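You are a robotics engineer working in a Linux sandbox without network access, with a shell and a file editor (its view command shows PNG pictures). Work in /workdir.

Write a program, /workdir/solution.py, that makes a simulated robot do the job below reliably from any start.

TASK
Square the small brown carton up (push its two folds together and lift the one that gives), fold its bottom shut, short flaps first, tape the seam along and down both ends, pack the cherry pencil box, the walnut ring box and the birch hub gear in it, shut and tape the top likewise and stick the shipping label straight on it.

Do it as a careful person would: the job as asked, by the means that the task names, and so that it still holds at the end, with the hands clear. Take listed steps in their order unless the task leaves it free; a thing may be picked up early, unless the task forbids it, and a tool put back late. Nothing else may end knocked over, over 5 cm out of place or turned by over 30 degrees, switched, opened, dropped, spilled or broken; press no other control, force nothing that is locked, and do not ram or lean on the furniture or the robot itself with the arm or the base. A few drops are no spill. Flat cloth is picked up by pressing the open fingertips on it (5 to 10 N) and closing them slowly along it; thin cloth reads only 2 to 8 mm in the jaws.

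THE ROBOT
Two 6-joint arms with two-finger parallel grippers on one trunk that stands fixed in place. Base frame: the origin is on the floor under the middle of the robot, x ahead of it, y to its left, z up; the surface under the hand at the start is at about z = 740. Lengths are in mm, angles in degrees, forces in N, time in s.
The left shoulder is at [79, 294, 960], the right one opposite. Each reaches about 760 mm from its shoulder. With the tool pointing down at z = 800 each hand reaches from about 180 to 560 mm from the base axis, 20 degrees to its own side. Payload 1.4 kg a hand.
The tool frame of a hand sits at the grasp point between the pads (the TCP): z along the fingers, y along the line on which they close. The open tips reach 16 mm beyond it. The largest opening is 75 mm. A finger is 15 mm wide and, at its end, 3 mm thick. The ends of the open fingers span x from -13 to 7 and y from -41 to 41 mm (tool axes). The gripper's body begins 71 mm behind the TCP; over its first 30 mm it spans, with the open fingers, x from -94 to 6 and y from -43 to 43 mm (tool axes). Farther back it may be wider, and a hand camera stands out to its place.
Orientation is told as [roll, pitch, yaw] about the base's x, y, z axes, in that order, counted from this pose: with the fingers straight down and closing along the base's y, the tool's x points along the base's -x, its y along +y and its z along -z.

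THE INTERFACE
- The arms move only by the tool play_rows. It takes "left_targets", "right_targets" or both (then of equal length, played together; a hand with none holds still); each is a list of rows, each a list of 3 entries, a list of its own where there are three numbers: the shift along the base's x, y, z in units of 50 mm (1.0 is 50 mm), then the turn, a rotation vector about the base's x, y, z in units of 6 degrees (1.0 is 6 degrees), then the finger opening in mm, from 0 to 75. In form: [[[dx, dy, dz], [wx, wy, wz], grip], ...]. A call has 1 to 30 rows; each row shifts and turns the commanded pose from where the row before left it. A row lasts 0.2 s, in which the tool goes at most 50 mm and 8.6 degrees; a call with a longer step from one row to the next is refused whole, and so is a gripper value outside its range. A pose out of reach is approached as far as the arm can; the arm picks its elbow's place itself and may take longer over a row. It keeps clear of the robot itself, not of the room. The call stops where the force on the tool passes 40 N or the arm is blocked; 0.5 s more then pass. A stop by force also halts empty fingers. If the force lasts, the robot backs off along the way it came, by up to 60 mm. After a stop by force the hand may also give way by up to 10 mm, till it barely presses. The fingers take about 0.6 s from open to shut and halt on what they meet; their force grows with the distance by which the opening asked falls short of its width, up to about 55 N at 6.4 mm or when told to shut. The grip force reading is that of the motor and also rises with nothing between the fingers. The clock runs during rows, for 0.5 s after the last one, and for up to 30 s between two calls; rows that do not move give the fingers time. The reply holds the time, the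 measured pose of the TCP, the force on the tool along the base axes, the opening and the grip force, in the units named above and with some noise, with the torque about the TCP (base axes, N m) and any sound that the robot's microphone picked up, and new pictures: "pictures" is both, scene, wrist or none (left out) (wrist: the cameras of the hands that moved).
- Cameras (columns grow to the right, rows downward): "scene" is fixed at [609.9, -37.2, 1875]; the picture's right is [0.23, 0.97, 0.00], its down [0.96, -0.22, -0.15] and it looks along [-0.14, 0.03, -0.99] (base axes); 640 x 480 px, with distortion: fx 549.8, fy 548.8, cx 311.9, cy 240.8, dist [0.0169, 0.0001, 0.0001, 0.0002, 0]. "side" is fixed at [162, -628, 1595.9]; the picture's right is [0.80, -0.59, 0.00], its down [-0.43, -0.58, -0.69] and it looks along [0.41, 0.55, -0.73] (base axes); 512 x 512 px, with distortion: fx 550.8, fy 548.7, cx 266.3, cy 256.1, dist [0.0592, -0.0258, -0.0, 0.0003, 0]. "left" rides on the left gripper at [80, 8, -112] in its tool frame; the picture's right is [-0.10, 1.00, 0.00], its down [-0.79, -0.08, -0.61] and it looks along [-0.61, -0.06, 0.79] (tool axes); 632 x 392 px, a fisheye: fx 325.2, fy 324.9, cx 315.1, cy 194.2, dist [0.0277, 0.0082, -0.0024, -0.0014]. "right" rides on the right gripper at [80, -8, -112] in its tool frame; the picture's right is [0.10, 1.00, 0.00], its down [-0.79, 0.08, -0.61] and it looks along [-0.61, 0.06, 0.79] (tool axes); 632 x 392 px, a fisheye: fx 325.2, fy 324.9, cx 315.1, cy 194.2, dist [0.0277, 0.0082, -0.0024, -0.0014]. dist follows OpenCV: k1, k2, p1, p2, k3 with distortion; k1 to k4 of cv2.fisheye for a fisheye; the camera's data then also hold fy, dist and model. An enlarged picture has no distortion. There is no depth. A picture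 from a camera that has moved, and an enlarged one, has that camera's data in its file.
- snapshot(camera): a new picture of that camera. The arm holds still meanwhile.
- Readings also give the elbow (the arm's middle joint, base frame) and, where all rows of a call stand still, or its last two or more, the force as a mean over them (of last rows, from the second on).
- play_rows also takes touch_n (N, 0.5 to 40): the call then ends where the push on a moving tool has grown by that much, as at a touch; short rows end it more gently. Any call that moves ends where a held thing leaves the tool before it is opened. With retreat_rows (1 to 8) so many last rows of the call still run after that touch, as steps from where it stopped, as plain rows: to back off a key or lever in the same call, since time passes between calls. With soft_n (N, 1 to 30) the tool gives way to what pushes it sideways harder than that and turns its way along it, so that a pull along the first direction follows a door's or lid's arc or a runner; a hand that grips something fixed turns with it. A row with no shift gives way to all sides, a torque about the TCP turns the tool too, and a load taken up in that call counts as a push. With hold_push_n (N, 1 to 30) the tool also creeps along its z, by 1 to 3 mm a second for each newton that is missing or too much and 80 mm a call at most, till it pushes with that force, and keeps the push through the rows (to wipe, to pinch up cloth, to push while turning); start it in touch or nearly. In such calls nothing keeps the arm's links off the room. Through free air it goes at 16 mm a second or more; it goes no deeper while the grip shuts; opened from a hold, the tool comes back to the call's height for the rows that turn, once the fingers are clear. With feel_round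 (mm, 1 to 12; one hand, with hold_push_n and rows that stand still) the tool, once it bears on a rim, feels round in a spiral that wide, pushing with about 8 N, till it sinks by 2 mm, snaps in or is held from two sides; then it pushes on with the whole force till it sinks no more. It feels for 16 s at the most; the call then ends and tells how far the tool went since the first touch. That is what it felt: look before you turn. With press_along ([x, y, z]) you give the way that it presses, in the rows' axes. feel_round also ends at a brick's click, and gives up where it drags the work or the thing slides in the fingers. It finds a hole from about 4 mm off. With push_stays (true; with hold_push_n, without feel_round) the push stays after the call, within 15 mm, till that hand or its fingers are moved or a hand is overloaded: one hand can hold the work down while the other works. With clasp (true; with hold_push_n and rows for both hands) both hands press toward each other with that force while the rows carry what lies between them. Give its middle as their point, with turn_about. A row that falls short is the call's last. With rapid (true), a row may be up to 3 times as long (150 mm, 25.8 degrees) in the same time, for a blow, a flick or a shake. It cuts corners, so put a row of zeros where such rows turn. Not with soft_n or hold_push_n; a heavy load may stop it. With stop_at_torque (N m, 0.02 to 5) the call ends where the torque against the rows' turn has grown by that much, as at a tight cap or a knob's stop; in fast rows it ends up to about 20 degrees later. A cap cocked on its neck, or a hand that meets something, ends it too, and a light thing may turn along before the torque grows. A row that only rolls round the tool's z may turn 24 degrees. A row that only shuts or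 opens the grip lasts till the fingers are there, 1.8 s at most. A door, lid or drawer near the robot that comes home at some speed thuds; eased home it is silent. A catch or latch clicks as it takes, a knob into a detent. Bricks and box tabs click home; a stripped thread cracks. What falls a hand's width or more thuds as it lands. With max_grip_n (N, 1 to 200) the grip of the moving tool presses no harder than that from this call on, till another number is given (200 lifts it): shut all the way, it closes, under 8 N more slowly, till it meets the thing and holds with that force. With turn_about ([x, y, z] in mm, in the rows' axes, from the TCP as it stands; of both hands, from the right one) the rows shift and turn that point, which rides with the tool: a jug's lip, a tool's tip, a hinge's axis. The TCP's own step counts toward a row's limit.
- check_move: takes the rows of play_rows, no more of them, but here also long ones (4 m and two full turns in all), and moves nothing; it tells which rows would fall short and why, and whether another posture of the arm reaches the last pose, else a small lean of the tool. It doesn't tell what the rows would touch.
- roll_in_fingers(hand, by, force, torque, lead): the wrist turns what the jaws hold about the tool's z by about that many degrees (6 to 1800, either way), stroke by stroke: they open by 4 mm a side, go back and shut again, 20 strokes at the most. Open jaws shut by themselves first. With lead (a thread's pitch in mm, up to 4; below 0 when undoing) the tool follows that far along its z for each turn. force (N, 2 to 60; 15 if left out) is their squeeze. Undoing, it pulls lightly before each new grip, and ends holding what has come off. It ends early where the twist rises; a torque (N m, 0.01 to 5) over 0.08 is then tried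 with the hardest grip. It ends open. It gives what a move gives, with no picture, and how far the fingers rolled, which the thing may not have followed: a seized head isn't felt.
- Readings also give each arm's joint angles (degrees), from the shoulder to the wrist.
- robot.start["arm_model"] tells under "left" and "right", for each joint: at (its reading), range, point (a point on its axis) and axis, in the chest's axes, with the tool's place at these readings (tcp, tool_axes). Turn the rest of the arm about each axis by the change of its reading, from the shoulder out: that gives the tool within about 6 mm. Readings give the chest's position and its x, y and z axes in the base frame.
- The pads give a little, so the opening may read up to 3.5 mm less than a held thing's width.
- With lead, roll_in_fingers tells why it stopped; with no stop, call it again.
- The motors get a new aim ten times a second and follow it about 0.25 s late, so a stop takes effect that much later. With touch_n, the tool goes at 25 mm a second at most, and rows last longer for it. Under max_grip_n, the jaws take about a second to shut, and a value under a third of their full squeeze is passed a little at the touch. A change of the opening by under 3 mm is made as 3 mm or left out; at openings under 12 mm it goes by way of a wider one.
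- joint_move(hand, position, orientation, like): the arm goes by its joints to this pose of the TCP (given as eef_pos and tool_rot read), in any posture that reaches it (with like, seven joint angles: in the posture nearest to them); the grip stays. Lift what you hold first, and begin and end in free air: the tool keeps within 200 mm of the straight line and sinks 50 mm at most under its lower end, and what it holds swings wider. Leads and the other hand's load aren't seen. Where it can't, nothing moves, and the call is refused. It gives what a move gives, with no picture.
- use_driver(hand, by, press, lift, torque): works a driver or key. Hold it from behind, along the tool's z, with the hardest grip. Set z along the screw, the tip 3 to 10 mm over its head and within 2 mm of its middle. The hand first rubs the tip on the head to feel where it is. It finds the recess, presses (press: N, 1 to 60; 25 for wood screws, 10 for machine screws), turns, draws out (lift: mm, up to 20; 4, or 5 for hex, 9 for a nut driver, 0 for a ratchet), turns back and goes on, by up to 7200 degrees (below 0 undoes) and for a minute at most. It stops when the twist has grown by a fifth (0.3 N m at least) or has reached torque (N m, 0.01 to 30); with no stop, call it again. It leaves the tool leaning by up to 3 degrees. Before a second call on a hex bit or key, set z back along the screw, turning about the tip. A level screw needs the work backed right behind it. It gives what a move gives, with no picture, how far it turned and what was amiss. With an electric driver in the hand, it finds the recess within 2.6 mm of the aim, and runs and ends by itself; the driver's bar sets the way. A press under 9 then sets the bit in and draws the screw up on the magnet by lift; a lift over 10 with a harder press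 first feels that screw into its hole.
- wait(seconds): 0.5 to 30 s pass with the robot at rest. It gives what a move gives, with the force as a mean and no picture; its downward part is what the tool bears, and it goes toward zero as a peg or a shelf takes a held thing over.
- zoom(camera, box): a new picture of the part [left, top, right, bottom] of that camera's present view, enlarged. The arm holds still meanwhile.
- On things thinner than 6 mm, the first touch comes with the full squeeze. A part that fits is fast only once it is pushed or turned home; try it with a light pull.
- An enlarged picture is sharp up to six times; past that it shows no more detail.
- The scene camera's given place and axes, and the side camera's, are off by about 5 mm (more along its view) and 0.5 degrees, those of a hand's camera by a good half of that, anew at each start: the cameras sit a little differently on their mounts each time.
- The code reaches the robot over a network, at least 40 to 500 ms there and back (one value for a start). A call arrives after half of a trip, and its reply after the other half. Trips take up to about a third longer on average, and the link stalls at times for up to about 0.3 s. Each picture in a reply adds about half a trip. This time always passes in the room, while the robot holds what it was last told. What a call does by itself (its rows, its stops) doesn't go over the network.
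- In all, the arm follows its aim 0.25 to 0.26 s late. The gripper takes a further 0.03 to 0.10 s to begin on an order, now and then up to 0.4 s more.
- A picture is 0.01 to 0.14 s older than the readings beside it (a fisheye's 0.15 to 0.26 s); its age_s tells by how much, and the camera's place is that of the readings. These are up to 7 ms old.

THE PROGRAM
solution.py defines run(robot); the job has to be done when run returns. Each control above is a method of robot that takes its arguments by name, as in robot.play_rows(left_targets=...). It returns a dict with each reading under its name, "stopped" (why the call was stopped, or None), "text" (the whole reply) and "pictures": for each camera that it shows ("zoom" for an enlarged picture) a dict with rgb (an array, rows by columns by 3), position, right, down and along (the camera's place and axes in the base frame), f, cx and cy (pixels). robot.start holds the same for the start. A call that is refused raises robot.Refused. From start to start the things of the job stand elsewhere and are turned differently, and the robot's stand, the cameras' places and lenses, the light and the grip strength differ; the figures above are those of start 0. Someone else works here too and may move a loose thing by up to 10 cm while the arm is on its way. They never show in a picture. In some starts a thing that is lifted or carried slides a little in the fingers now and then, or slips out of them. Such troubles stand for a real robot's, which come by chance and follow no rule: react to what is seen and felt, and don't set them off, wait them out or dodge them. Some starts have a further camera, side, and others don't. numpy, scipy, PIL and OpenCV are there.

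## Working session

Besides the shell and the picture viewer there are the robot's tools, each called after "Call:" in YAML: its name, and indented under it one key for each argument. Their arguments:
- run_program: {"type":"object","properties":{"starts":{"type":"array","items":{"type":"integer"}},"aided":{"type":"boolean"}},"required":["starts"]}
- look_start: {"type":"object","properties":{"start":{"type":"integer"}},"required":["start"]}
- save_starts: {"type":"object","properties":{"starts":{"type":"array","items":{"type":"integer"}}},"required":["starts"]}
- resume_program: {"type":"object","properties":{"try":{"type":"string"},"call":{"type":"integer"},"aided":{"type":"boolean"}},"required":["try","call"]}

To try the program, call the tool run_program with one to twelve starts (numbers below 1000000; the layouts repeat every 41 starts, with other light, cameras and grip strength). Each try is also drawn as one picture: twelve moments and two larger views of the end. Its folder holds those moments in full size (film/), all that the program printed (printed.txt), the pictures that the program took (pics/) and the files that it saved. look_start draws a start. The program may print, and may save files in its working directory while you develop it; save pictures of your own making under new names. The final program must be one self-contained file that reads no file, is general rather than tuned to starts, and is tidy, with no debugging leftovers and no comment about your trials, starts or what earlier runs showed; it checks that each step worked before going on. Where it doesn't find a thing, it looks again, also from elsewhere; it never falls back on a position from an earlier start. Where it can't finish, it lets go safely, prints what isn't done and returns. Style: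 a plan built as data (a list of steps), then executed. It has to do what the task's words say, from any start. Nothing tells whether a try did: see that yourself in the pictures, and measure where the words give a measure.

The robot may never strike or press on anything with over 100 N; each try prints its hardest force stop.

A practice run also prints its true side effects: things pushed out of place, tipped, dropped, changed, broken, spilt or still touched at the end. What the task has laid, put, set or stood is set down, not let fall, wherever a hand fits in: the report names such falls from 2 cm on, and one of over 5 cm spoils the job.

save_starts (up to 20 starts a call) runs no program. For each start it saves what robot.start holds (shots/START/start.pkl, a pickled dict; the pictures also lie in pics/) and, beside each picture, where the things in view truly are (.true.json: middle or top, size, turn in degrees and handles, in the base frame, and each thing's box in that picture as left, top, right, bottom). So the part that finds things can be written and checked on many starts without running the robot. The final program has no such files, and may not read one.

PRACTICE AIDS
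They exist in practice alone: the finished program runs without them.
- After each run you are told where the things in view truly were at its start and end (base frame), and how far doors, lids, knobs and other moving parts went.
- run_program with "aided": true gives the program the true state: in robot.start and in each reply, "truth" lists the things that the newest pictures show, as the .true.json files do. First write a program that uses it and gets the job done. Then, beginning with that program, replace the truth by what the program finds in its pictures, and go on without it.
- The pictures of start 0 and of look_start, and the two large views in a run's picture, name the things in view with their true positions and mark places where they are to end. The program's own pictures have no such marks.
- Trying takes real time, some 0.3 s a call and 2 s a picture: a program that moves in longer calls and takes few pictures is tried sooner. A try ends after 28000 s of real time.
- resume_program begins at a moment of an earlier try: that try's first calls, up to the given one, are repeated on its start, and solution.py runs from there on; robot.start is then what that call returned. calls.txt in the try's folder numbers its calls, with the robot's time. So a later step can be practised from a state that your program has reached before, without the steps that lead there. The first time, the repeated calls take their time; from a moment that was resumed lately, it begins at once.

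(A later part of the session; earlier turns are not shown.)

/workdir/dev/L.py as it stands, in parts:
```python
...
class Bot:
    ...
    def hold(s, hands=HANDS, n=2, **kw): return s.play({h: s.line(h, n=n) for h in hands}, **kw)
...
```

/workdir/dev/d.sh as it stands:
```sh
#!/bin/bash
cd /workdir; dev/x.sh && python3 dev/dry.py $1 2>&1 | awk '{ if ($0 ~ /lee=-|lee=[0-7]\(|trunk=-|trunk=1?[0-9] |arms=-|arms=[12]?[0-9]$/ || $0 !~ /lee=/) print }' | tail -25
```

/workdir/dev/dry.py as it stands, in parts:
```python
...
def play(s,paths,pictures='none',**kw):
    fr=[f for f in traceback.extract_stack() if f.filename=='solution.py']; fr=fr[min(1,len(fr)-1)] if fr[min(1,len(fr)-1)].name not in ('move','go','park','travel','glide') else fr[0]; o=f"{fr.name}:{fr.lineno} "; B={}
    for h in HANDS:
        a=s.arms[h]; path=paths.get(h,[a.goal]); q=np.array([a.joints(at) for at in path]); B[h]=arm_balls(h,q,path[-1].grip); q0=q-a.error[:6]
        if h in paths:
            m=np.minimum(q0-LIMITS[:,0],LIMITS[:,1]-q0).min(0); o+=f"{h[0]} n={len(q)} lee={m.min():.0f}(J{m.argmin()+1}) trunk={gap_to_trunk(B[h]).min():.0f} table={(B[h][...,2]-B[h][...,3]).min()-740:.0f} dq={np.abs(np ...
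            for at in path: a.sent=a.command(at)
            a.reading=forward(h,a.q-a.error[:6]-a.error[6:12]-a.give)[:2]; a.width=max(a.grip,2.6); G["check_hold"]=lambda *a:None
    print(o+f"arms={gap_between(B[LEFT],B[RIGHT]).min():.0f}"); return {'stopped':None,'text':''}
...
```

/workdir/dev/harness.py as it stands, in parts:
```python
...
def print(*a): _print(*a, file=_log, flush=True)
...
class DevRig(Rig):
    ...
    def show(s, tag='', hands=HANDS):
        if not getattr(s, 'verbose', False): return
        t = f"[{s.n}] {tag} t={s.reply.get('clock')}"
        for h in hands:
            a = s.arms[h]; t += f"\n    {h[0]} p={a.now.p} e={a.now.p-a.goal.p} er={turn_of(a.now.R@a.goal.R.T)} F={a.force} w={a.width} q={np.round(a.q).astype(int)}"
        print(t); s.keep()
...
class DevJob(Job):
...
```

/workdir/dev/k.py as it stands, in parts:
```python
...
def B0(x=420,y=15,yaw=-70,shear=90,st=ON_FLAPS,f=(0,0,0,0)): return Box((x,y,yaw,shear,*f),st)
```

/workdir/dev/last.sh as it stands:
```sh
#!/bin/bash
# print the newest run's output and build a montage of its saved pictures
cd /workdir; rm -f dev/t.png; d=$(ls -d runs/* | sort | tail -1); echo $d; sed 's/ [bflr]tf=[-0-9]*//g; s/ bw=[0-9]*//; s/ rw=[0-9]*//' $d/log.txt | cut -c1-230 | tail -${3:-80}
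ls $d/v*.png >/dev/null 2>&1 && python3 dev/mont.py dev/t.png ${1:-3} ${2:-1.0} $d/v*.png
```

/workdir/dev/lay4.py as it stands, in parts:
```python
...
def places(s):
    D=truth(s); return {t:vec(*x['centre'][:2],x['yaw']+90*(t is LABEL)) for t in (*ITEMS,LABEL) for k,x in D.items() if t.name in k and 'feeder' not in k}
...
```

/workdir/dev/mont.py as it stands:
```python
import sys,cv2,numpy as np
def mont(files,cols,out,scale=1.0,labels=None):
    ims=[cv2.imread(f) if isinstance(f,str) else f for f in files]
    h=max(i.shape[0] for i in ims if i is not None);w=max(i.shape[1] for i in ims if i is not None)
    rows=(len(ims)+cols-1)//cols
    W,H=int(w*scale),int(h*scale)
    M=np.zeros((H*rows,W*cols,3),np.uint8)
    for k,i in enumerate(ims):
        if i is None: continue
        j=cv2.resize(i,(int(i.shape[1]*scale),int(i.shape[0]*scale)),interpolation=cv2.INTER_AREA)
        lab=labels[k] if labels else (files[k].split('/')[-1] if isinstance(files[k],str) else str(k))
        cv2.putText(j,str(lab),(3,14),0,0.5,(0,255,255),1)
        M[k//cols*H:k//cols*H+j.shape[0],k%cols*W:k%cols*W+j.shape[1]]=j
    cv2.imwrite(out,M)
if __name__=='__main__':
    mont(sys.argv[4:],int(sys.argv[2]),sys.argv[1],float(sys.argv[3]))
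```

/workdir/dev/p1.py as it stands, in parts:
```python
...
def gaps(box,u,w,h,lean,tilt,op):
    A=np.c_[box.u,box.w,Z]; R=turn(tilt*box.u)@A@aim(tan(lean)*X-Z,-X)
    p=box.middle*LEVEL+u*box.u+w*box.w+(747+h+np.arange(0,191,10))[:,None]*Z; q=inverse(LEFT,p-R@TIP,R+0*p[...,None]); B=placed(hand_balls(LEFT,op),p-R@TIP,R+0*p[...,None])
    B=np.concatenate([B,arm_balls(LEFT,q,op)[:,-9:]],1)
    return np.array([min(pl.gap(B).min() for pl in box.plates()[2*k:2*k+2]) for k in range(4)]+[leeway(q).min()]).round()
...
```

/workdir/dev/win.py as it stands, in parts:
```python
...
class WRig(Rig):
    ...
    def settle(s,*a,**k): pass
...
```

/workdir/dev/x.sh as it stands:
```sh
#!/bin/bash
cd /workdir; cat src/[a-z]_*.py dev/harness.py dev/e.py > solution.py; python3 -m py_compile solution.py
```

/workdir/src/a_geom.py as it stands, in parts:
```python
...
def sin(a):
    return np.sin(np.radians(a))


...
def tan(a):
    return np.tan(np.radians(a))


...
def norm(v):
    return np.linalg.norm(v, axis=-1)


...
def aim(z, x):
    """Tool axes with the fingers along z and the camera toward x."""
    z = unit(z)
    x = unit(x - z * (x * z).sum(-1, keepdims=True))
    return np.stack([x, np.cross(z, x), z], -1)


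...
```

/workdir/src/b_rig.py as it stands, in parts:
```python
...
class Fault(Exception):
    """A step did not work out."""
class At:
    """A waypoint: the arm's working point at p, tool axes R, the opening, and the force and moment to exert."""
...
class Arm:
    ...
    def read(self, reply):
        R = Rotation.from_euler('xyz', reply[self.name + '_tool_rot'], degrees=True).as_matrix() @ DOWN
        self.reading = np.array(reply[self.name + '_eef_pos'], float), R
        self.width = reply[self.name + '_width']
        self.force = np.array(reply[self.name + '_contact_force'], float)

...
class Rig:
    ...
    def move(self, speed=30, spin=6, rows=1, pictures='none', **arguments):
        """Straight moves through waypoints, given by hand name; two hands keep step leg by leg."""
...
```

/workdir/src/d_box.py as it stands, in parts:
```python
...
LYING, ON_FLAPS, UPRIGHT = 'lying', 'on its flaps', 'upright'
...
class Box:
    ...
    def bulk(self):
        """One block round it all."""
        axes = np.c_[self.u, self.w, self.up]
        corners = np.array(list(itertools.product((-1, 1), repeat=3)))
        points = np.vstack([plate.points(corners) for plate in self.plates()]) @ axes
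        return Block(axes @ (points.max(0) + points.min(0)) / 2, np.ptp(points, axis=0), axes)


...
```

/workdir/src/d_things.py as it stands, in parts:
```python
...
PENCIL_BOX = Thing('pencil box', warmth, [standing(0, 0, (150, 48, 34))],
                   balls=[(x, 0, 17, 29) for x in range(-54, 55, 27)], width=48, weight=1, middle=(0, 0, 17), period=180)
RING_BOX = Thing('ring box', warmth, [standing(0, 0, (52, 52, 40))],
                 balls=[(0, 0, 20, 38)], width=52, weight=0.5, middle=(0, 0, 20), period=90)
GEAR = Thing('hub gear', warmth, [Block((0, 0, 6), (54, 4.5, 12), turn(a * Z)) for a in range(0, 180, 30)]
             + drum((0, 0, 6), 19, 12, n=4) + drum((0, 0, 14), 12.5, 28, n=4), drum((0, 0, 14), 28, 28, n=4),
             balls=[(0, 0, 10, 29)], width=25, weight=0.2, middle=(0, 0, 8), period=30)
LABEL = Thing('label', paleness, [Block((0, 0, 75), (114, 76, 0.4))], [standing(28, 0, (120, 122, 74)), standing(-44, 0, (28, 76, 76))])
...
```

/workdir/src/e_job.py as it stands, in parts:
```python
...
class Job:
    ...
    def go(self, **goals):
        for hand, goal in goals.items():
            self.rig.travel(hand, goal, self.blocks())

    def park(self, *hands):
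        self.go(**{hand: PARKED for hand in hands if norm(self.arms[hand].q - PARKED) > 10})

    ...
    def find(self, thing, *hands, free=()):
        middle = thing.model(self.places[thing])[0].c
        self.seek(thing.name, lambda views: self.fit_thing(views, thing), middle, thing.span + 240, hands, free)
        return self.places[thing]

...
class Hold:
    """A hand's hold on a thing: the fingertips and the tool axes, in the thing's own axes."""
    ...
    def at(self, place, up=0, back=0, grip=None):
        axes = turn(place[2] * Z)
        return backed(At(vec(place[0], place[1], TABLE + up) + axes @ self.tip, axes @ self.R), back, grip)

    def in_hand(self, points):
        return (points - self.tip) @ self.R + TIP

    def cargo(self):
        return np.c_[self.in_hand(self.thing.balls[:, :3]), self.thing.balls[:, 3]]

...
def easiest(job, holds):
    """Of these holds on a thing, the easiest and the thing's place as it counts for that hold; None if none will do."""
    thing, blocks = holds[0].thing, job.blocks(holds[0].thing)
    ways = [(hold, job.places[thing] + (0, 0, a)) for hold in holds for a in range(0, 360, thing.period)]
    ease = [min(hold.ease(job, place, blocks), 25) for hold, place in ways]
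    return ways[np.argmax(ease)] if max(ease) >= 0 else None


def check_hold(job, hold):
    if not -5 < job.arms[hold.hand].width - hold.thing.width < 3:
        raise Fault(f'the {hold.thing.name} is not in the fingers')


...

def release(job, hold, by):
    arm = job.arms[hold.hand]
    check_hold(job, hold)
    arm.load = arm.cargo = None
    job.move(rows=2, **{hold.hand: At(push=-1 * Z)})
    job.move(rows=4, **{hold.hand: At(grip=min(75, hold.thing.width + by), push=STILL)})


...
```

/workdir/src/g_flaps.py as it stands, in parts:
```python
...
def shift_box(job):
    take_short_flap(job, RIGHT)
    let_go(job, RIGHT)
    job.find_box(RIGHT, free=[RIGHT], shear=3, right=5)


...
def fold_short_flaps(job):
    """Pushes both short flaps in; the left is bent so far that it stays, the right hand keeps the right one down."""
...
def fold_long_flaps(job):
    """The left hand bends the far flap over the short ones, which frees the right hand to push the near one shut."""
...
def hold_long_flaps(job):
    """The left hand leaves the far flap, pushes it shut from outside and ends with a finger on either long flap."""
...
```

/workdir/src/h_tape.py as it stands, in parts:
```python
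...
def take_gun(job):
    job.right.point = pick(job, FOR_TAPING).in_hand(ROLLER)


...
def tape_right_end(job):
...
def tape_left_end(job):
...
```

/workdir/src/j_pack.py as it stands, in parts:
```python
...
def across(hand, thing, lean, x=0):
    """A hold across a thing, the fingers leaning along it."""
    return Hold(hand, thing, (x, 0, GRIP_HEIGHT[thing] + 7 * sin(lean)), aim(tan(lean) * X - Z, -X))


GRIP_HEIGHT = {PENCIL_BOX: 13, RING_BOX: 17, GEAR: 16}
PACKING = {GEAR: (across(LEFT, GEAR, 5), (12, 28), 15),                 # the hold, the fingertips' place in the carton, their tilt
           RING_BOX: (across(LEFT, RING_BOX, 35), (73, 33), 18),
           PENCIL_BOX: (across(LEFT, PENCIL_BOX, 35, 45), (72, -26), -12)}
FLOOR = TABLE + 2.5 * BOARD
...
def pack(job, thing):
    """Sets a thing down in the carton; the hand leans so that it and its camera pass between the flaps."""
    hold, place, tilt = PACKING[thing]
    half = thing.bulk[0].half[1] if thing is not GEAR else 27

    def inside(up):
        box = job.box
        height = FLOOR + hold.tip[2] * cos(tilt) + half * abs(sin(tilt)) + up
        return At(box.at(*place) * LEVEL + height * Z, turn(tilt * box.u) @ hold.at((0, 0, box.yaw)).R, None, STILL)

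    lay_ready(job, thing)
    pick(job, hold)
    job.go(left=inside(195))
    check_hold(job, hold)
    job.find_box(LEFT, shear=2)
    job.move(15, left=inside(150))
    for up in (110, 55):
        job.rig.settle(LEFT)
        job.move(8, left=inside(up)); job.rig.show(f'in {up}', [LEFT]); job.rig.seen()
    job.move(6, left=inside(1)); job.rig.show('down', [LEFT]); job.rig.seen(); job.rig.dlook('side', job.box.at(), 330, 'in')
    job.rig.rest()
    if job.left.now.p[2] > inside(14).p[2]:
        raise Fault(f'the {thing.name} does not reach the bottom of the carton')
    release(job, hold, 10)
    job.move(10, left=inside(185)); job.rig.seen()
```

View /workdir/runs/071_start22/film.png

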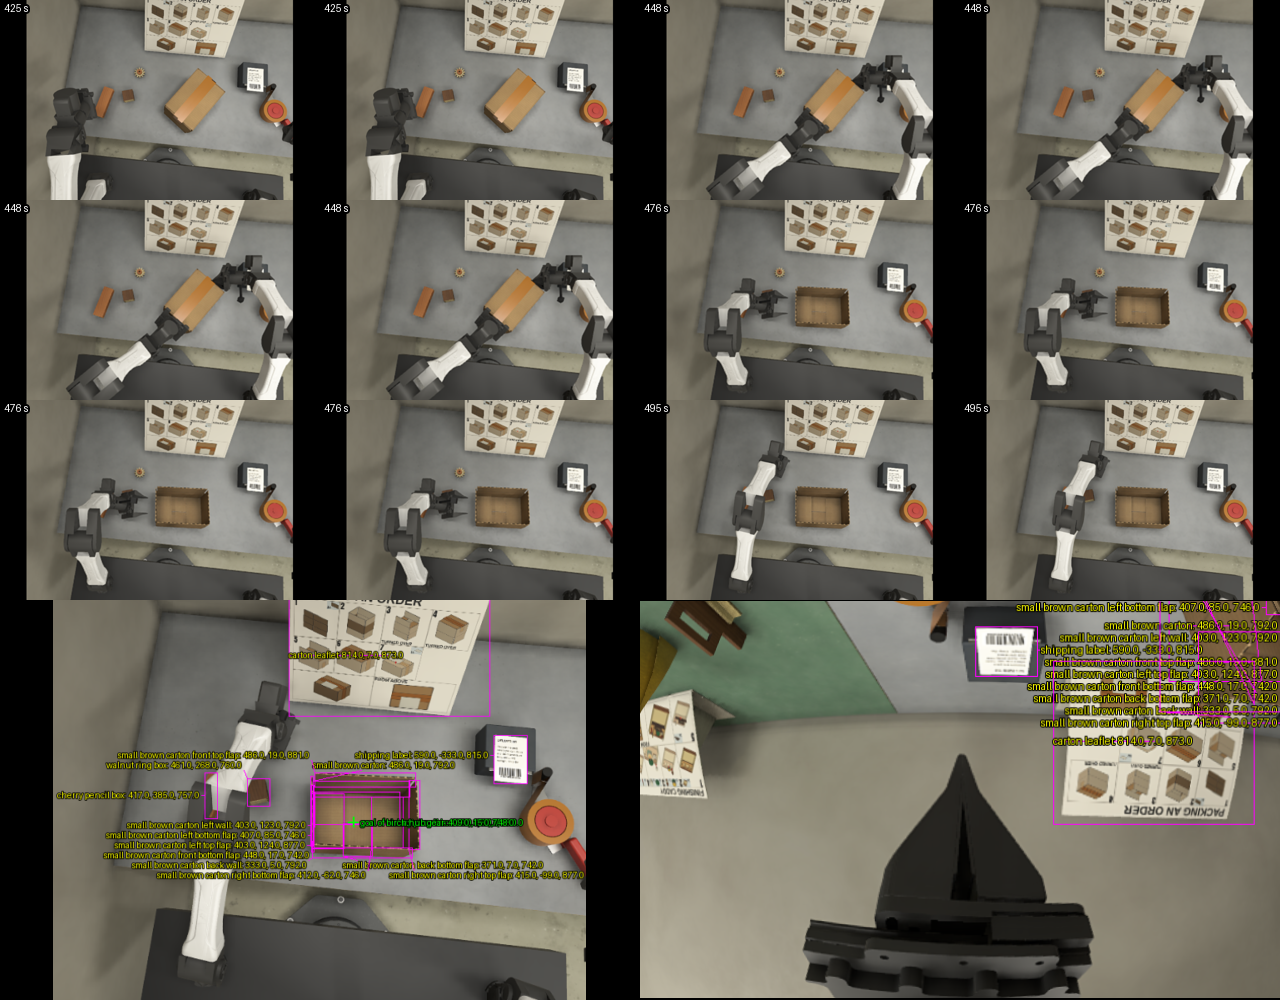

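```bash
cd /workdir && cat dev/p1.py dev/k.py dev/core.py
```

```text
exec(open('/workdir/dev/k.py').read())
def gaps(box,u,w,h,lean,tilt,op):
    A=np.c_[box.u,box.w,Z]; R=turn(tilt*box.u)@A@aim(tan(lean)*X-Z,-X)
    p=box.middle*LEVEL+u*box.u+w*box.w+(747+h+np.arange(0,191,10))[:,None]*Z; q=inverse(LEFT,p-R@TIP,R+0*p[...,None]); B=placed(hand_balls(LEFT,op),p-R@TIP,R+0*p[...,None])
    B=np.concatenate([B,arm_balls(LEFT,q,op)[:,-9:]],1)
    return np.array([min(pl.gap(B).min() for pl in box.plates()[2*k:2*k+2]) for k in range(4)]+[leeway(q).min()]).round()
for place in ((415,15,-85),(400,35,-85)):
  box=B0(*place,st=UPRIGHT); print(place)
  for nm,h,op,ws in (('pencil',17,56,(-34,34)),('ring',22,60,(-30,30)),('gear',15,33,(-25,25))):
    for w in ws:
        o=f'{nm} w {w}'
        for lean in (-20,0,15,35):
            best=max(((gaps(box,u,w,h,lean,t,op),u,t) for u in range(-60,85,4) for t in np.sign(w)*np.array((6,12,18))),key=lambda g:g[0][:2].min()+min(g[0][2:4].min(),12)+min(g[0][4],15)*.3-abs(g[2])*.1)
            o+=f' | L{lean} u{best[1]} t{best[2]} {best[0].astype(int)}'
        print(o)
exec(open('/workdir/dev/core.py').read())
def J(h,at): return inverse(h,at.p-at.R@TIP,at.R)
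def rep(h,path,grip=0):
    q=np.array([J(h,a) for a in path]); m=np.minimum(q-LIMITS[:,0],LIMITS[:,1]-q).min(0); B=arm_balls(h,q,grip)
    return f"{m.min():4.0f}(J{m.argmin()+1}) t{gap_to_trunk(B).min():4.0f}"
def lee(h,path): return leeway(np.array([J(h,a) for a in path])).min()
def B0(x=420,y=15,yaw=-70,shear=90,st=ON_FLAPS,f=(0,0,0,0)): return Box((x,y,yaw,shear,*f),st)
import glob as _g, pickle, sys
for _f in sorted(_g.glob('/workdir/src/[a-z]_*.py')): exec(compile(open(_f).read(),_f,'exec'))
np.set_printoptions(precision=1,suppress=True,linewidth=220)
def draw(view,blocks,others=(),scale=1,col=(0,255,0),im=None):
    if im is None: im=cv2.resize(view.rgb[:,:,::-1].astype(np.uint8),None,fx=scale,fy=scale,interpolation=cv2.INTER_CUBIC)
    for p in outline(view,blocks,others)[2]: cv2.circle(im,tuple(int(round(((v+.5)*scale-.5)*8)) for v in p),8,col,-1,cv2.LINE_AA,3)
    return im
def montage(ims,cols,fn='/workdir/dev/t.png'):
    h=max(i.shape[0] for i in ims); w=max(i.shape[1] for i in ims); M=np.zeros((h*((len(ims)+cols-1)//cols),w*cols,3),np.uint8)
    for k,i in enumerate(ims): M[k//cols*h:k//cols*h+i.shape[0],k%cols*w:k%cols*w+i.shape[1]]=i
    cv2.imwrite(fn,M)
```

```bash
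cd /workdir && cat > dev/p2.py <<'E'
exec(open('/workdir/dev/p1.py').read().split('for place')[0])
for place in ((410,13,-86),):
  box=B0(*place,st=UPRIGHT); print(place)
  for nm,h,op,ws in (('gear',6,63,(0,14,22,28,33)),):
    for w in ws:
      for lean in (5,15,25,35):
        o=f'{nm} w {w} L{lean}'
        for u in (-10,5,15,30,45,73):
            best=max(((gaps(box,u,w,h,lean,t,op),u,t) for t in (0,4,8,12,16,20)),key=lambda g:min(g[0][:2].min(),12)+min(g[0][2:4].min(),12)+min(g[0][4],15)*.3-abs(g[2])*.1)
            o+=f' | u{best[1]} t{best[2]} {best[0].astype(int)}'
        print(o)
print(gaps(box,73,33,21,35,18,62),gaps(box,72,-26,17,35,-12,58),gaps(box,12,28,16,5,15,35))
E
python3 dev/p2.py
```

```text
(410, 13, -86)
gear w 0 L5 | u-10 t8 [-20  13   7  19  14] | u5 t8 [-5  1  7 20 11] | u15 t8 [ 5 -5  7 21  9] | u30 t8 [ 20 -11   7  22   5] | u45 t4 [ 35 -18  11  11 -13] | u73 t4 [ 63 -23  11  22 -20]
gear w 0 L15 | u-10 t4 [-2 49 11 11 21] | u5 t4 [-16  35  11  12  19] | u15 t4 [-15  26  11  12  18] | u30 t4 [ 0 14 11 13 16] | u45 t4 [15  1 11 14 13] | u73 t4 [ 43 -10  11  16   4]
gear w 0 L25 | u-10 t4 [ 0 76 12 12 32] | u5 t4 [-6 61 12 13 31] | u15 t4 [-9 51 12 14 31] | u30 t4 [-17  36  12  15  30] | u45 t4 [-2 21 12 16 29] | u73 t4 [26 -7 12 18 26]
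gear w 0 L35 | u-10 t4 [-12  94  12   9  43] | u5 t4 [-2 79 12 10 43] | u15 t4 [-8 69 12 11 43] | u30 t4 [-11  54  12  13  43] | u45 t4 [-15  39  12  14  42] | u73 t4 [13 11 12 16 41]
gear w 14 L5 | u-10 t12 [-20  14  11  16  18] | u5 t12 [-5  2 11 16 15] | u15 t12 [ 5 -4 11 16 13] | u30 t12 [ 20 -10  11  16  10] | u45 t12 [ 35 -18  11  16   4] | u73 t8 [ 63 -23  21  13 -16]
gear w 14 L15 | u-10 t8 [-2 51 21 11 24] | u5 t8 [-16  36  21  12  23] | u15 t8 [-15  28  21  13  22] | u30 t8 [ 0 15 21 13 20] | u45 t8 [15  1 21 13 17] | u73 t12 [ 43 -10  11  16  18]
gear w 14 L25 | u-10 t8 [ 0 76 21 12 36] | u5 t8 [-6 61 21 12 35] | u15 t8 [-9 51 21 12 34] | u30 t8 [-17  36  21  12  34] | u45 t8 [-2 21 21 12 32] | u73 t8 [26 -7 21 12 29]
gear w 14 L35 | u-10 t8 [-13  94  15   9  46] | u5 t8 [-2 79 15 10 46] | u15 t8 [-8 69 15 11 46] | u30 t8 [-11  54  15  12  46] | u45 t8 [-15  39  15  12  46] | u73 t8 [13 11 15 12 44]
gear w 22 L5 | u-10 t12 [-20  15  18   8  17] | u5 t12 [-5  3 18  8 14] | u15 t12 [ 5 -4 18  8 12] | u30 t12 [ 20 -10  18   8   8] | u45 t16 [ 35 -18   5  12  11] | u73 t12 [ 63 -23  18   8 -14]
gear w 22 L15 | u-10 t12 [-2 51 19  8 29] | u5 t12 [-16  37  19   8  28] | u15 t12 [-15  28  19   8  27] | u30 t12 [ 0 16 19  8 25] | u45 t12 [15  1 19  8 22] | u73 t12 [ 43 -10  19   8  16]
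gear w 22 L25 | u-10 t12 [ 0 76 17  8 40] | u5 t12 [-6 61 17  8 39] | u15 t12 [-9 51 17  8 39] | u30 t12 [-17  36  17   8  38] | u45 t12 [-2 21 17  8 37] | u73 t12 [26 -7 18  8 34]
gear w 22 L35 | u-10 t12 [-14  94   9   8  50] | u5 t12 [-2 79  9  8 50] | u15 t12 [-8 69  9  8 50] | u30 t12 [-11  54   9   8  50] | u45 t12 [-15  39   9   8  50] | u73 t12 [13 11  9  8 48]
gear w 28 L5 | u-10 t16 [-20  15  11   6  22] | u5 t16 [-5  3 11  6 20] | u15 t16 [ 5 -4 11  6 18] | u30 t16 [ 20 -10  11   6  14] | u45 t16 [ 35 -18  11   6  10] | u73 t16 [ 63 -23  11   6 -11]
gear w 28 L15 | u-10 t16 [-2 52 11  6 34] | u5 t16 [-16  38  11   6  33] | u15 t16 [-15  29  11   6  32] | u30 t16 [ 0 16 11  6 30] | u45 t16 [15  1 11  6 28] | u73 t16 [ 43 -10  11   6  23]
gear w 28 L25 | u-10 t16 [ 0 76  9  6 45] | u5 t16 [-6 61  9  6 44] | u15 t16 [-9 51  9  6 44] | u30 t16 [-17  36   9   6  43] | u45 t16 [-2 21  9  6 42] | u73 t16 [26 -7 10  6 39]
gear w 28 L35 | u-10 t12 [-14  94  14   2  50] | u5 t12 [-2 79 14  2 50] | u15 t12 [-8 69 14  2 50] | u30 t12 [-11  54  14   2  49] | u45 t12 [-15  39  14   2  49] | u73 t12 [13 11 14  2 48]
gear w 33 L5 | u-10 t20 [-20  15   3   5  27] | u5 t20 [-5  2  3  5 25] | u15 t20 [ 5 -5  3  5 23] | u30 t20 [ 20 -11   3   5  20] | u45 t20 [ 35 -18   3   5  17] | u73 t20 [ 63 -23   3   5  -7]
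gear w 33 L15 | u-10 t20 [-2 52  3  5 39] | u5 t20 [-16  37   3   5  38] | u15 t20 [-15  28   3   5  37] | u30 t20 [ 0 16  3  5 35] | u45 t20 [15  1  3  5 33] | u73 t20 [ 43 -10   3   5  29]
gear w 33 L25 | u-10 t16 [ 0 76 13  1 44] | u5 t16 [-6 61 13  1 44] | u15 t16 [-9 51 13  1 43] | u30 t16 [-17  36  13   1  42] | u45 t16 [-2 21 13  1 41] | u73 t16 [26 -7 13  1 38]
gear w 33 L35 | u-10 t16 [-14  94   5   0  55] | u5 t16 [-2 79  5  0 54] | u15 t16 [-8 69  5  0 54] | u30 t16 [-11  54   5   0  54] | u45 t16 [-15  39   5   0  54] | u73 t16 [13 11  6  0 52]
[13. 11.  9.  3. 51.] [12. 12.  6. -4. 23.] [ 2.  6. 18. 19. 14.]
```

```bash
cd /workdir && python3 - <<'E'
import re
s=open('src/j_pack.py').read()
s=s.replace("return Hold(hand, thing, (x, 0, GRIP_HEIGHT[thing] + 7 * sin(lean)), aim(tan(lean) * X - Z, -X))","return Hold(hand, thing, (x + 7 * sin(lean), 0, GRIP_HEIGHT[thing] + 7 * sin(lean)), aim(tan(lean) * X - Z, -X))")
s=s.replace("GEAR: 16}","GEAR: 1}")
s=s.replace("(across(LEFT, GEAR, 5), (12, 28), 15), ","(across(LEFT, GEAR, 35), (77, 28), 14),")
s=s.replace("(across(LEFT, RING_BOX, 35), (73, 33), 18)","(across(LEFT, RING_BOX, 16, 20), (39, 30), 16)")
s=s.replace("(across(LEFT, PENCIL_BOX, 35, 45), (72, -26), -12)","(across(LEFT, PENCIL_BOX, 35, 42), (72, -28), -12)")
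s=s.replace("    half = thing.bulk[0].half[1] if thing is not GEAR else 27\n","").replace("half * abs(sin(tilt))","thing.width / 2 * abs(sin(tilt))")
open('src/j_pack.py','w').write(s)
s=open('src/d_things.py').read()
s=s.replace("width=25, weight=0.2","width=53, weight=0.2")
open('src/d_things.py','w').write(s)
E
dev/d.sh
```

```text
(no output)
```

Call:
resume_program:
  try: "070_start22"
  call: 282
  aided: true

```text
start 22: the program ran to its end; ended at 493 s after 10 calls; force stops 0; side effects: none; picture: runs/072_start22/film.png
truly, at the start (base frame, mm): small brown carton middle [445.0, 52.0, 742.0], turned -90.0 degrees; cherry pencil box middle [417.0, 385.0, 757.0], turned -13.0 degrees; small brown carton inside top [400.0, 52.0, 818.0], turned -90.0 degrees; walnut ring box middle [461.0, 268.0, 760.0], turned 17.0 degrees; birch hub gear middle [591.0, 228.0, 754.0], turned -50.0 degrees; shipping label middle [590.0, -333.0, 815.0], turned -90.0 degrees; small brown carton back bottom flap middle [356.0, -98.0, 751.0], turned to 0.0 degrees (shut 90.0, open 0.0); small brown carton right bottom flap middle [360.0, -133.0, 744.0], turned to -0.0 degrees (shut 90.0, open 0.0); small brown carton front bottom flap middle [356.0, 52.0, 742.0], turned to 0.0 degrees (shut 90.0, open 0.0); small brown carton back wall middle [445.0, -98.0, 751.0], turned to 178.0 degrees (shut 90.0, open 0.0); small brown carton left bottom flap middle [360.0, 87.0, 748.0], turned to 0.0 degrees (shut 90.0, open 0.0); small brown carton right wall middle [445.0, -133.0, 744.0], turned to 2.0 degrees (shut 90.0, open 0.0); small brown carton left wall middle [445.0, 87.0, 748.0], turned to 2.0 degrees (shut 90.0, open 0.0); small brown carton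 back top flap middle [534.0, -98.0, 751.0], turned to 0.0 degrees (shut 90.0, open 0.0); small brown carton right top flap middle [530.0, -133.0, 744.0], turned to -0.0 degrees (shut 90.0, open 0.0); small brown carton front top flap middle [534.0, 52.0, 742.0], turned to 0.0 degrees (shut 90.0, open 0.0)
truly, at the end (base frame, mm): small brown carton middle [486.0, 19.0, 792.0], turned -87.0 degrees; cherry pencil box middle [417.0, 385.0, 757.0], turned -13.0 degrees; small brown carton inside top [409.0, 15.0, 748.0], turned -87.0 degrees; walnut ring box middle [461.0, 268.0, 760.0], turned 17.0 degrees; birch hub gear middle [637.0, 295.0, 754.0], turned -57.0 degrees; shipping label middle [590.0, -333.0, 815.0], turned -90.0 degrees; small brown carton left wall middle [403.0, 123.0, 792.0], turned to 87.5 degrees (shut 90.0, open 0.0); small brown carton left bottom flap middle [407.0, 85.0, 746.0], turned to 89.9 degrees (shut 90.0, open 0.0); small brown carton left top flap middle [403.0, 124.0, 877.0], turned to -0.5 degrees (shut 90.0, open 0.0); small brown carton front bottom flap middle [448.0, 17.0, 742.0], turned to 90.2 degrees (shut 90.0, open 0.0); small brown carton front top flap middle [486.0, 19.0, 881.0], turned to 0.4 degrees (shut 90.0, open 0.0); small brown carton back bottom flap middle [371.0, 7.0, 742.0], turned to 90.1 degrees (shut 90.0, open 0.0); carton leaflet middle [814.0, 7.0, 873.0], turned -90.0 degrees; small brown carton right bottom flap middle [412.0, -62.0, 746.0], turned to 89.8 degrees (shut 90.0, open 0.0); small brown carton back wall middle [333.0, 5.0, 792.0], turned to 92.5 degrees (shut 90.0, open 0.0); small brown carton right top flap middle [415.0, -99.0, 877.0], turned to 0.9 degrees (shut 90.0, open 0.0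)
truly, parts that move: small brown carton back bottom flap turns from 90 (shut) to 0 (open) degrees: 0 at the start, 0 to 90.1 on the way, 90.1 at the end; small brown carton right bottom flap turns from 90 (shut) to 0 (open) degrees: -0 at the start, -0 to 89.8 on the way, 89.8 at the end; small brown carton front bottom flap turns from 90 (shut) to 0 (open) degrees: 0 at the start, 0 to 90.2 on the way, 90.2 at the end; small brown carton back wall turns from 90 (shut) to 0 (open) degrees: 178 at the start, 92.5 to 178 on the way, 92.5 at the end; small brown carton left bottom flap turns from 90 (shut) to 0 (open) degrees: 0 at the start, 0 to 89.9 on the way, 89.9 at the end; small brown carton right wall turns from 90 (shut) to 0 (open) degrees: 2 at the start, 2 to 2 on the way, 2 at the end; small brown carton left wall turns from 90 (shut) to 0 (open) degrees: 2 at the start, 2 to 87.5 on the way, 87.5 at the end; small brown carton back top flap turns from 90 (shut) to 0 (open) degrees: 0 at the start, 0 to 1 on the way, 1 at the end
```

```bash
cd /workdir && dev/last.sh 3 0.7 70
```

```text
runs/072_start22
[286] hub gear True [586.2 227.5  10.1] d=[-4.8 -0.5  0.1] cnt=[[0, 0], [35, 34]] |s|=0.2 true [591.0, 228.0, 754.0] -50.0
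[292] grip t=492.7
    l p=[592.9 227.6 745.6] e=[ 2.7 -0.5  0.6] er=[ 0.1 -0.4 -0.1] F=[-1.6 -1.1  4.6] w=0.0 q=[ 12  46  96   4 102  18]
Traceback (most recent call last):
  File "solution.py", line 1651, in run
    try: exp(robot)
         ~~~^^^^^^^
  File "solution.py", line 1658, in exp
    pack(j,t); print('PACKED',t.name,b.n)
    ~~~~^^^^^
  File "solution.py", line 1523, in pack
    pick(job, hold)
    ~~~~^^^^^^^^^^^
  File "solution.py", line 1054, in pick
    check_hold(job, hold)
    ~~~~~~~~~~^^^^^^^^^^^
  File "solution.py", line 1032, in check_hold
    raise Fault(f'the {hold.thing.name} is not in the fingers')
<run_path>.Fault: the hub gear is not in the fingers
```

```bash
cd /workdir
python3 - <<'E'
s=open('src/e_job.py').read()
a=s.index("def check_hold"); b=s.index("def release")
s=s[:a]+'''def holds_it(job, hold):
    return -5 < job.arms[hold.hand].width - hold.thing.width < 3


def check_hold(job, hold):
    if not holds_it(job, hold):
        raise Fault(f'the {hold.thing.name} is not in the fingers')


def reach_for(job, hold):
    """Brings the open fingers round a thing, looking on the way; false if it is not where it was."""
    hand, thing = hold.hand, hold.thing
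    job.go(**{hand: hold.at(job.places[thing], 25, 70, hold.opening)})
    for speed, offsets in ((15, [(25, 40), (25, 10)]), (8, [(0, 0)])):
        before, q = job.places[thing], job.arms[hand].q
        place = job.find(thing, hand, free=[hand])
        if norm(hold.at(place).p - hold.at(before).p) > 20 or abs(place[2] - before[2]) > 20 or norm(job.arms[hand].q - q) > 15:
            return False
        job.move(speed, **{hand: [hold.at(place, *offset) for offset in offsets]})
        job.rig.settle(hand, within=2.5)
    return True


def pick(job, *holds):
    """Takes a thing up from the table by one of these holds."""
    thing = holds[0].thing
    for _ in range(6):
        if not (way := easiest(job, holds)):
            raise Fault(f'the {thing.name} is out of reach')
        hold, job.places[thing] = way
        if not reach_for(job, hold):
            continue
        hand, arm, place = hold.hand, job.arms[hold.hand], job.places[thing]
        job.move(rows=5, **{hand: At(grip=0)})
        job.rig.show('grip', [hand])
        if holds_it(job, hold):
            arm.load, arm.cargo = (thing.weight, hold.in_hand(thing.middle)), hold.cargo()
            del job.places[thing]
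            job.move(15, **{hand: [hold.at(place, 30), hold.at(place, 50, 60)]})
            check_hold(job, hold)
            return hold
        job.move(rows=3, **{hand: At(grip=hold.opening)})
        job.move(20, **{hand: hold.at(place, 25, 70)})
    raise Fault(f'the {thing.name} could not be taken')


'''+s[b:]
open('src/e_job.py','w').write(s)
s=open('dev/dry.py').read()
s=s.replace('G["check_hold"]=lambda *a:None','G["holds_it"]=lambda *a:True')
open('dev/dry.py','w').write(s)
E
dev/d.sh
```

```text
(no output)
```

Call:
resume_program:
  try: "070_start22"
  call: 282
  aided: true

```text
start 22: the program ran to its end; ended at 680 s after 139 calls; force stops 0; side effects: none; picture: runs/073_start22/film.png
truly, at the start (base frame, mm): small brown carton middle [445.0, 52.0, 742.0], turned -90.0 degrees; cherry pencil box middle [417.0, 385.0, 757.0], turned -13.0 degrees; small brown carton inside top [400.0, 52.0, 818.0], turned -90.0 degrees; walnut ring box middle [461.0, 268.0, 760.0], turned 17.0 degrees; birch hub gear middle [591.0, 228.0, 754.0], turned -50.0 degrees; shipping label middle [590.0, -333.0, 815.0], turned -90.0 degrees; small brown carton back bottom flap middle [356.0, -98.0, 751.0], turned to 0.0 degrees (shut 90.0, open 0.0); small brown carton right bottom flap middle [360.0, -133.0, 744.0], turned to -0.0 degrees (shut 90.0, open 0.0); small brown carton front bottom flap middle [356.0, 52.0, 742.0], turned to 0.0 degrees (shut 90.0, open 0.0); small brown carton back wall middle [445.0, -98.0, 751.0], turned to 178.0 degrees (shut 90.0, open 0.0); small brown carton left bottom flap middle [360.0, 87.0, 748.0], turned to 0.0 degrees (shut 90.0, open 0.0); small brown carton right wall middle [445.0,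 -133.0, 744.0], turned to 2.0 degrees (shut 90.0, open 0.0); small brown carton left wall middle [445.0, 87.0, 748.0], turned to 2.0 degrees (shut 90.0, open 0.0); small brown carton back top flap middle [534.0, -98.0, 751.0], turned to 0.0 degrees (shut 90.0, open 0.0); small brown carton right top flap middle [530.0, -133.0, 744.0], turned to -0.0 degrees (shut 90.0, open 0.0); small brown carton front top flap middle [534.0, 52.0, 742.0], turned to 0.0 degrees (shut 90.0, open 0.0)
truly, at the end (base frame, mm): small brown carton middle [486.0, 19.0, 792.0], turned -87.0 degrees; cherry pencil box middle [381.0, -15.0, 764.0], turned -87.0 degrees; small brown carton inside top [410.0, 15.0, 748.0], turned -87.0 degrees; walnut ring box middle [437.0, 5.0, 765.0], turned -87.0 degrees; birch hub gear middle [443.0, -59.0, 761.0], turned -176.0 degrees; shipping label middle [590.0, -333.0, 815.0], turned -90.0 degrees; small brown carton left top flap middle [404.0, 124.0, 877.0], turned to -0.5 degrees (shut 90.0, open 0.0); small brown carton right top flap middle [416.0, -100.0, 877.0], turned to 0.2 degrees (shut 90.0, open 0.0); red tape gun middle [428.0, -465.0, 769.0], turned 33.0 degrees; small brown carton left wall middle [404.0, 123.0, 792.0], turned to 87.5 degrees (shut 90.0, open 0.0); small brown carton back top flap middle [334.0, 5.0, 881.0], turned to 1.0 degrees (shut 90.0, open 0.0); small brown carton right wall middle [415.0, -100.0, 792.0], turned to 87.5 degrees (shut 90.0, open 0.0); small brown carton front top flap middle [486.0, 19.0, 881.0], turned to 0.4 degrees (shut 90.0, open 0.0); small brown carton left bottom flap middle [407.0, 85.0, 745.0], turned to 89.8 degrees (shut 90.0, open 0.0); label feeder middle [616.0, -333.0, 777.0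], turned -90.0 degrees; small brown carton back wall middle [333.0, 5.0, 792.0], turned to 92.5 degrees (shut 90.0, open 0.0)
truly, parts that move: small brown carton back bottom flap turns from 90 (shut) to 0 (open) degrees: 0 at the start, 0 to 90.1 on the way, 90 at the end; small brown carton right bottom flap turns from 90 (shut) to 0 (open) degrees: -0 at the start, -0 to 89.8 on the way, 89.8 at the end; small brown carton front bottom flap turns from 90 (shut) to 0 (open) degrees: 0 at the start, 0 to 90.2 on the way, 90.1 at the end; small brown carton back wall turns from 90 (shut) to 0 (open) degrees: 178 at the start, 92.5 to 178 on the way, 92.5 at the end; small brown carton left bottom flap turns from 90 (shut) to 0 (open) degrees: 0 at the start, 0 to 89.9 on the way, 89.8 at the end; small brown carton right wall turns from 90 (shut) to 0 (open) degrees: 2 at the start, 2 to 87.5 on the way, 87.5 at the end; small brown carton left wall turns from 90 (shut) to 0 (open) degrees: 2 at the start, 2 to 87.5 on the way, 87.5 at the end; small brown carton back top flap turns from 90 (shut) to 0 (open) degrees: 0 at the start, 0 to 1 on the way, 1 at the end
```

```bash
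cd /workdir && dev/last.sh 3 0.7 70
```

```text
runs/073_start22
[286] hub gear True [586.2 227.5  10.1] d=[-4.8 -0.5  0.1] cnt=[[0, 0], [35, 34]] |s|=0.2 true [591.0, 228.0, 754.0] -50.0
[292] hub gear True [632.6 295.9  31.1] d=[46.3 68.4 21. ] cnt=[[30, 16], [23, 23]] |s|=0.9 true [637.0, 295.0, 754.0] -57.0
[296] hub gear True [634.7 297.8  32. ] d=[2.2 1.9 0.9] cnt=[[0, 0], [34, 33]] |s|=0.5 true [637.0, 295.0, 754.0] -57.0
[302] hub gear True [633.6 296.7  31.9] d=[-1.1 -1.1 -0.1] cnt=[[0, 0], [63, 61]] |s|=0.8 true [637.0, 295.0, 754.0] -57.0
[310] grip t=513.6
    l p=[638.2 300.7 746.8] e=[1.1 1.9 1.8] er=[ 0.3 -0.4  0.1] F=[ 2.7 -0.1 -0.2] w=53.9 q=[  5  57  76  19 110  32]
[315] fit True [404.6  13.  -87.1  92.8   0.4   0.1   1.    0.2] d=[-0.4  0.9 -0.1  0.2] cnt=[[143, 109], [52, 43]] |s|=0.7 err [-5.3  1.4  1.5] -0.1 tips [ 0.5  0.2 -0.3] [-0. -0.  0.]
    C [486.0, 19.0, 792.0] yaw -87.0 tilt 90 bbf=90 fbf=90 rbf=90 lw=88
[322] in 110 t=533.9
    l p=[435.  -64.4 868.9] e=[-1.4 -2.   0.1] er=[-0.1  0.1 -0.2] F=[-0.5 -0.1  2. ] w=53.9 q=[ 43  30  95  21  75 -44]
    C [486.0, 19.0, 792.0] yaw -87.0 tilt 90 bbf=90 fbf=90 lbf=90 rbf=90
[327] in 55 t=540.2
    l p=[434.9 -63.3 812.9] e=[-1.5 -0.8 -0.9] er=[ 0.2 -0.  -0.1] F=[1.2 0.8 2. ] w=53.9 q=[ 43  35 100  10  75 -44]
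    C [486.0, 19.0, 792.0] yaw -87.0 tilt 90 bbf=90 fbf=90 lbf=90 rbf=90 lw=88
[329] down t=543.3
    l p=[437.  -64.8 761.8] e=[ 0.6 -2.4  2. ] er=[-0.4  0.1 -0.1] F=[-0.6  0.4  1.9] w=53.9 q=[ 43  42 103   1  75 -44]
    C [486.0, 19.0, 792.0] yaw -87.0 tilt 90 bbf=90 fbf=90 lbf=90 rbf=90 lw=88
    C [486.0, 19.0, 792.0] yaw -87.0 tilt 90 bbf=90 fbf=90 rbf=90 lw=88
PACKED hub gear 336
[340] ring box True [456.2 270.1  17.2] d=[-4.8  2.1  0.2] cnt=[[12, 12], [60, 60]] |s|=0.9 true [461.0, 268.0, 760.0] 17.0
[346] ring box True [457.8 269.7  16.9] d=[ 1.6 -0.4 -0.3] cnt=[[12, 11], [78, 78]] |s|=0.6 true [461.0, 268.0, 760.0] 17.0
[349] grip t=572.7
    l p=[480.3 275.6 758.6] e=[ 1.5 -0.5 -0.4] er=[-0.  -0.  -0.1] F=[ 4.8 -1.  -0.1] w=51.1 q=[  5  35 107  23  96  21]
[354] fit True [404.4  13.2 -87.   92.5   0.5  -0.7   1.3  -0.3] d=[-0.2  0.2  0.2 -0.2] cnt=[[135, 105], [70, 55]] |s|=0.9 err [-5.5  1.5  1.5] 0.0 tips [ 0.4  0.2 -0.4] [-0. -0.  0.]
    C [486.0, 19.0, 792.0] yaw -87.0 tilt 90 bbf=90 fbf=90 rbf=90 lw=88
[362] in 110 t=593.9
    l p=[437.2 -23.8 886.1] e=[0.8 0.4 3.2] er=[-0.  -0.2 -0. ] F=[ 0.5 -1.   1.3] w=51.1 q=[ 46  33  82  43  91 -44]
    C [486.0, 19.0, 792.0] yaw -87.0 tilt 90 bbf=90 fbf=90 rbf=90 lw=88
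[370] in 55 t=603.7
    l p=[435.2 -23.7 827.8] e=[-1.2  0.5 -0. ] er=[-0.   0.4  0. ] F=[-0.4 -0.5  1.4] w=51.1 q=[ 46  36  89  32  91 -44]
    C [486.0, 19.0, 792.0] yaw -87.0 tilt 90 bbf=90 fbf=90 lbf=90 rbf=90
[372] down t=606.6
    l p=[435.  -23.7 774.6] e=[-1.4  0.5  0.8] er=[ 0.1 -0.1 -0.4] F=[-0.4  0.1  2.3] w=51.1 q=[ 46  42  93  22  91 -44]
    C [486.0, 19.0, 792.0] yaw -87.0 tilt 90 bbf=90 fbf=90 lbf=90 rbf=90 lw=88
    C [486.0, 19.0, 792.0] yaw -87.0 tilt 90 bbf=90 fbf=90 rbf=90 lw=88
PACKED ring box 379
[383] pencil box True [412.8 385.9 -13.4] d=[-4.2  0.9 -0.4] cnt=[[34, 31], [54, 54]] |s|=1.2 true [417.0, 385.0, 757.0] -13.0
[387] pencil box True [411.9 384.7 -14. ] d=[-0.9 -1.2 -0.6] cnt=[[17, 11], [63, 63]] |s|=0.9 true [417.0, 385.0, 757.0] -13.0
[392] grip t=636.1
    l p=[456.9 373.6 757.2] e=[0.4 0.  0.2] er=[ 0.  -0.1  0. ] F=[0.7 0.5 0.4] w=47.4 q=[-16  25 133  -9  73 -25]
[397] fit True [405.   13.1 -87.1  92.8   0.5  -0.6   1.5  -0.1] d=[ 0.6 -0.1 -0.1  0.3] cnt=[[141, 110], [29, 29]] |s|=0.6 err [-4.9  1.7  1.5] -0.1 tips [-0.8 -0.3 -0. ] [ 0. -0. -0.]
    C [486.0, 19.0, 792.0] yaw -87.0 tilt 90 bbf=90 fbf=90 rbf=90 lw=88
[405] in 110 t=656.0
    l p=[380.5 -61.7 882.7] e=[-0.2 -1.5  3.6] er=[-0.2 -0.1  0.1] F=[0.8 0.7 1.3] w=47.4 q=[ 41  35  82  45  58 -37]
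    C [486.0, 19.0, 792.0] yaw -87.0 tilt 90 bbf=90 fbf=90 rbf=90 lw=88
[410] in 55 t=662.3
    l p=[380.4 -60.4 825.1] e=[-0.3 -0.2  0.9] er=[ 0.2  0.1 -0. ] F=[ 1.1 -0.2  1.1] w=47.4 q=[ 41  39  88  34  58 -37]
    C [486.0, 19.0, 792.0] yaw -87.0 tilt 90 bbf=90 fbf=90 lbf=90 rbf=90 lw=88
[412] down t=665.3
    l p=[381.3 -61.  772.1] e=[ 0.7 -0.8  1.9] er=[-0.1 -0.3 -0.2] F=[ 0.2 -0.5  1.3] w=47.4 q=[ 41  44  92  25  58 -37]
    C [486.0, 19.0, 792.0] yaw -87.0 tilt 90 bbf=90 fbf=90 lbf=90 rbf=90 lw=88
    C [486.0, 19.0, 792.0] yaw -87.0 tilt 90 bbf=90 fbf=90 rbf=90 lw=88
PACKED pencil box 419
```

View /workdir/dev/t.png

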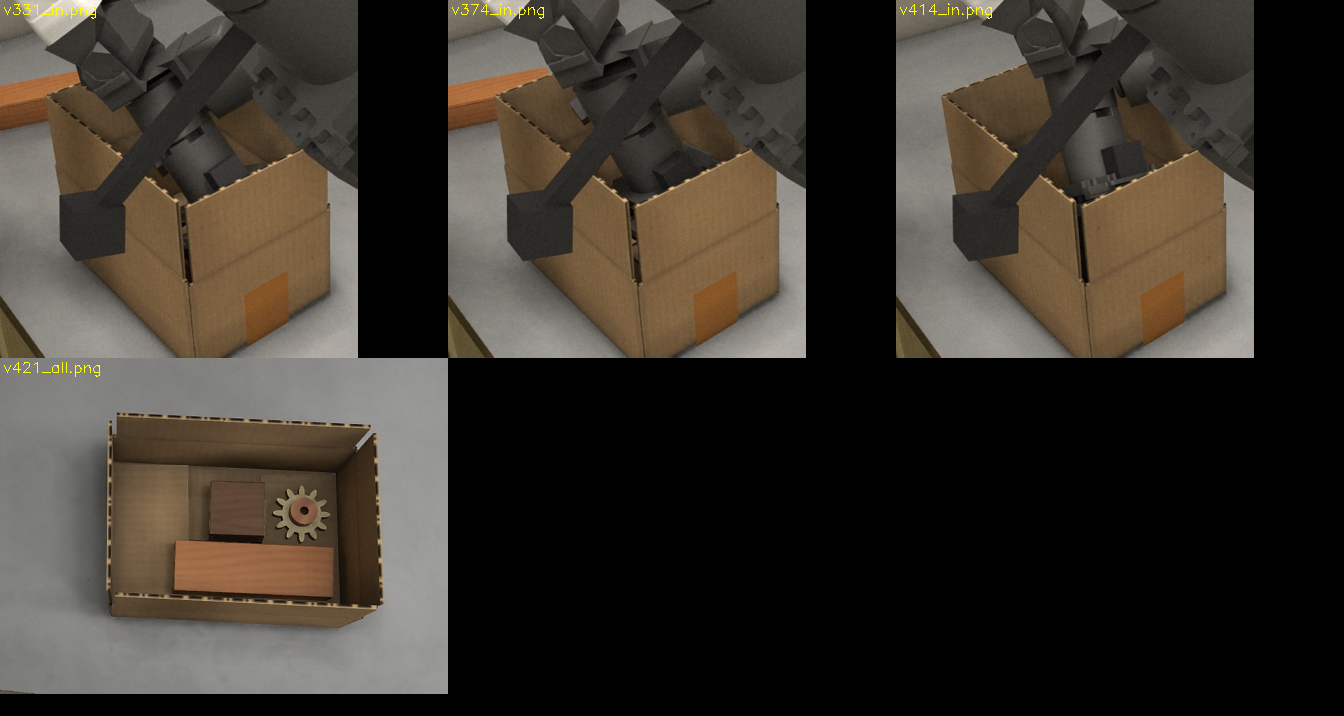

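```bash
cd /workdir
cat > dev/e.py <<'E'
def exp(robot):
    j = DevJob(robot,('073_start22',421)); b=j.rig; b.verbose=True; j.sk=False
    shift_box(j); print('SHIFTED',b.n)
    fold_short_flaps(j); print('SHORT',b.n)
    fold_long_flaps(j); print('LONG',b.n)
    hold_long_flaps(j); print('HELD',b.n)
    j.park(RIGHT); take_gun(j); print('GUN',b.n)
    tape_right_end(j); tape_left_end(j); print('TAPED',b.n)
E
dev/d.sh
```

```text
fold_short_flaps:1281 l n=10 lee=59(J4) trunk=67 table=52 dq=2 | r n=10 lee=35(J4) trunk=73 table=100 dq=0 | arms=13
fold_short_flaps:1283 l n=8 lee=62(J4) trunk=67 table=58 dq=3 | r n=8 lee=35(J4) trunk=73 table=100 dq=0 | arms=19
```

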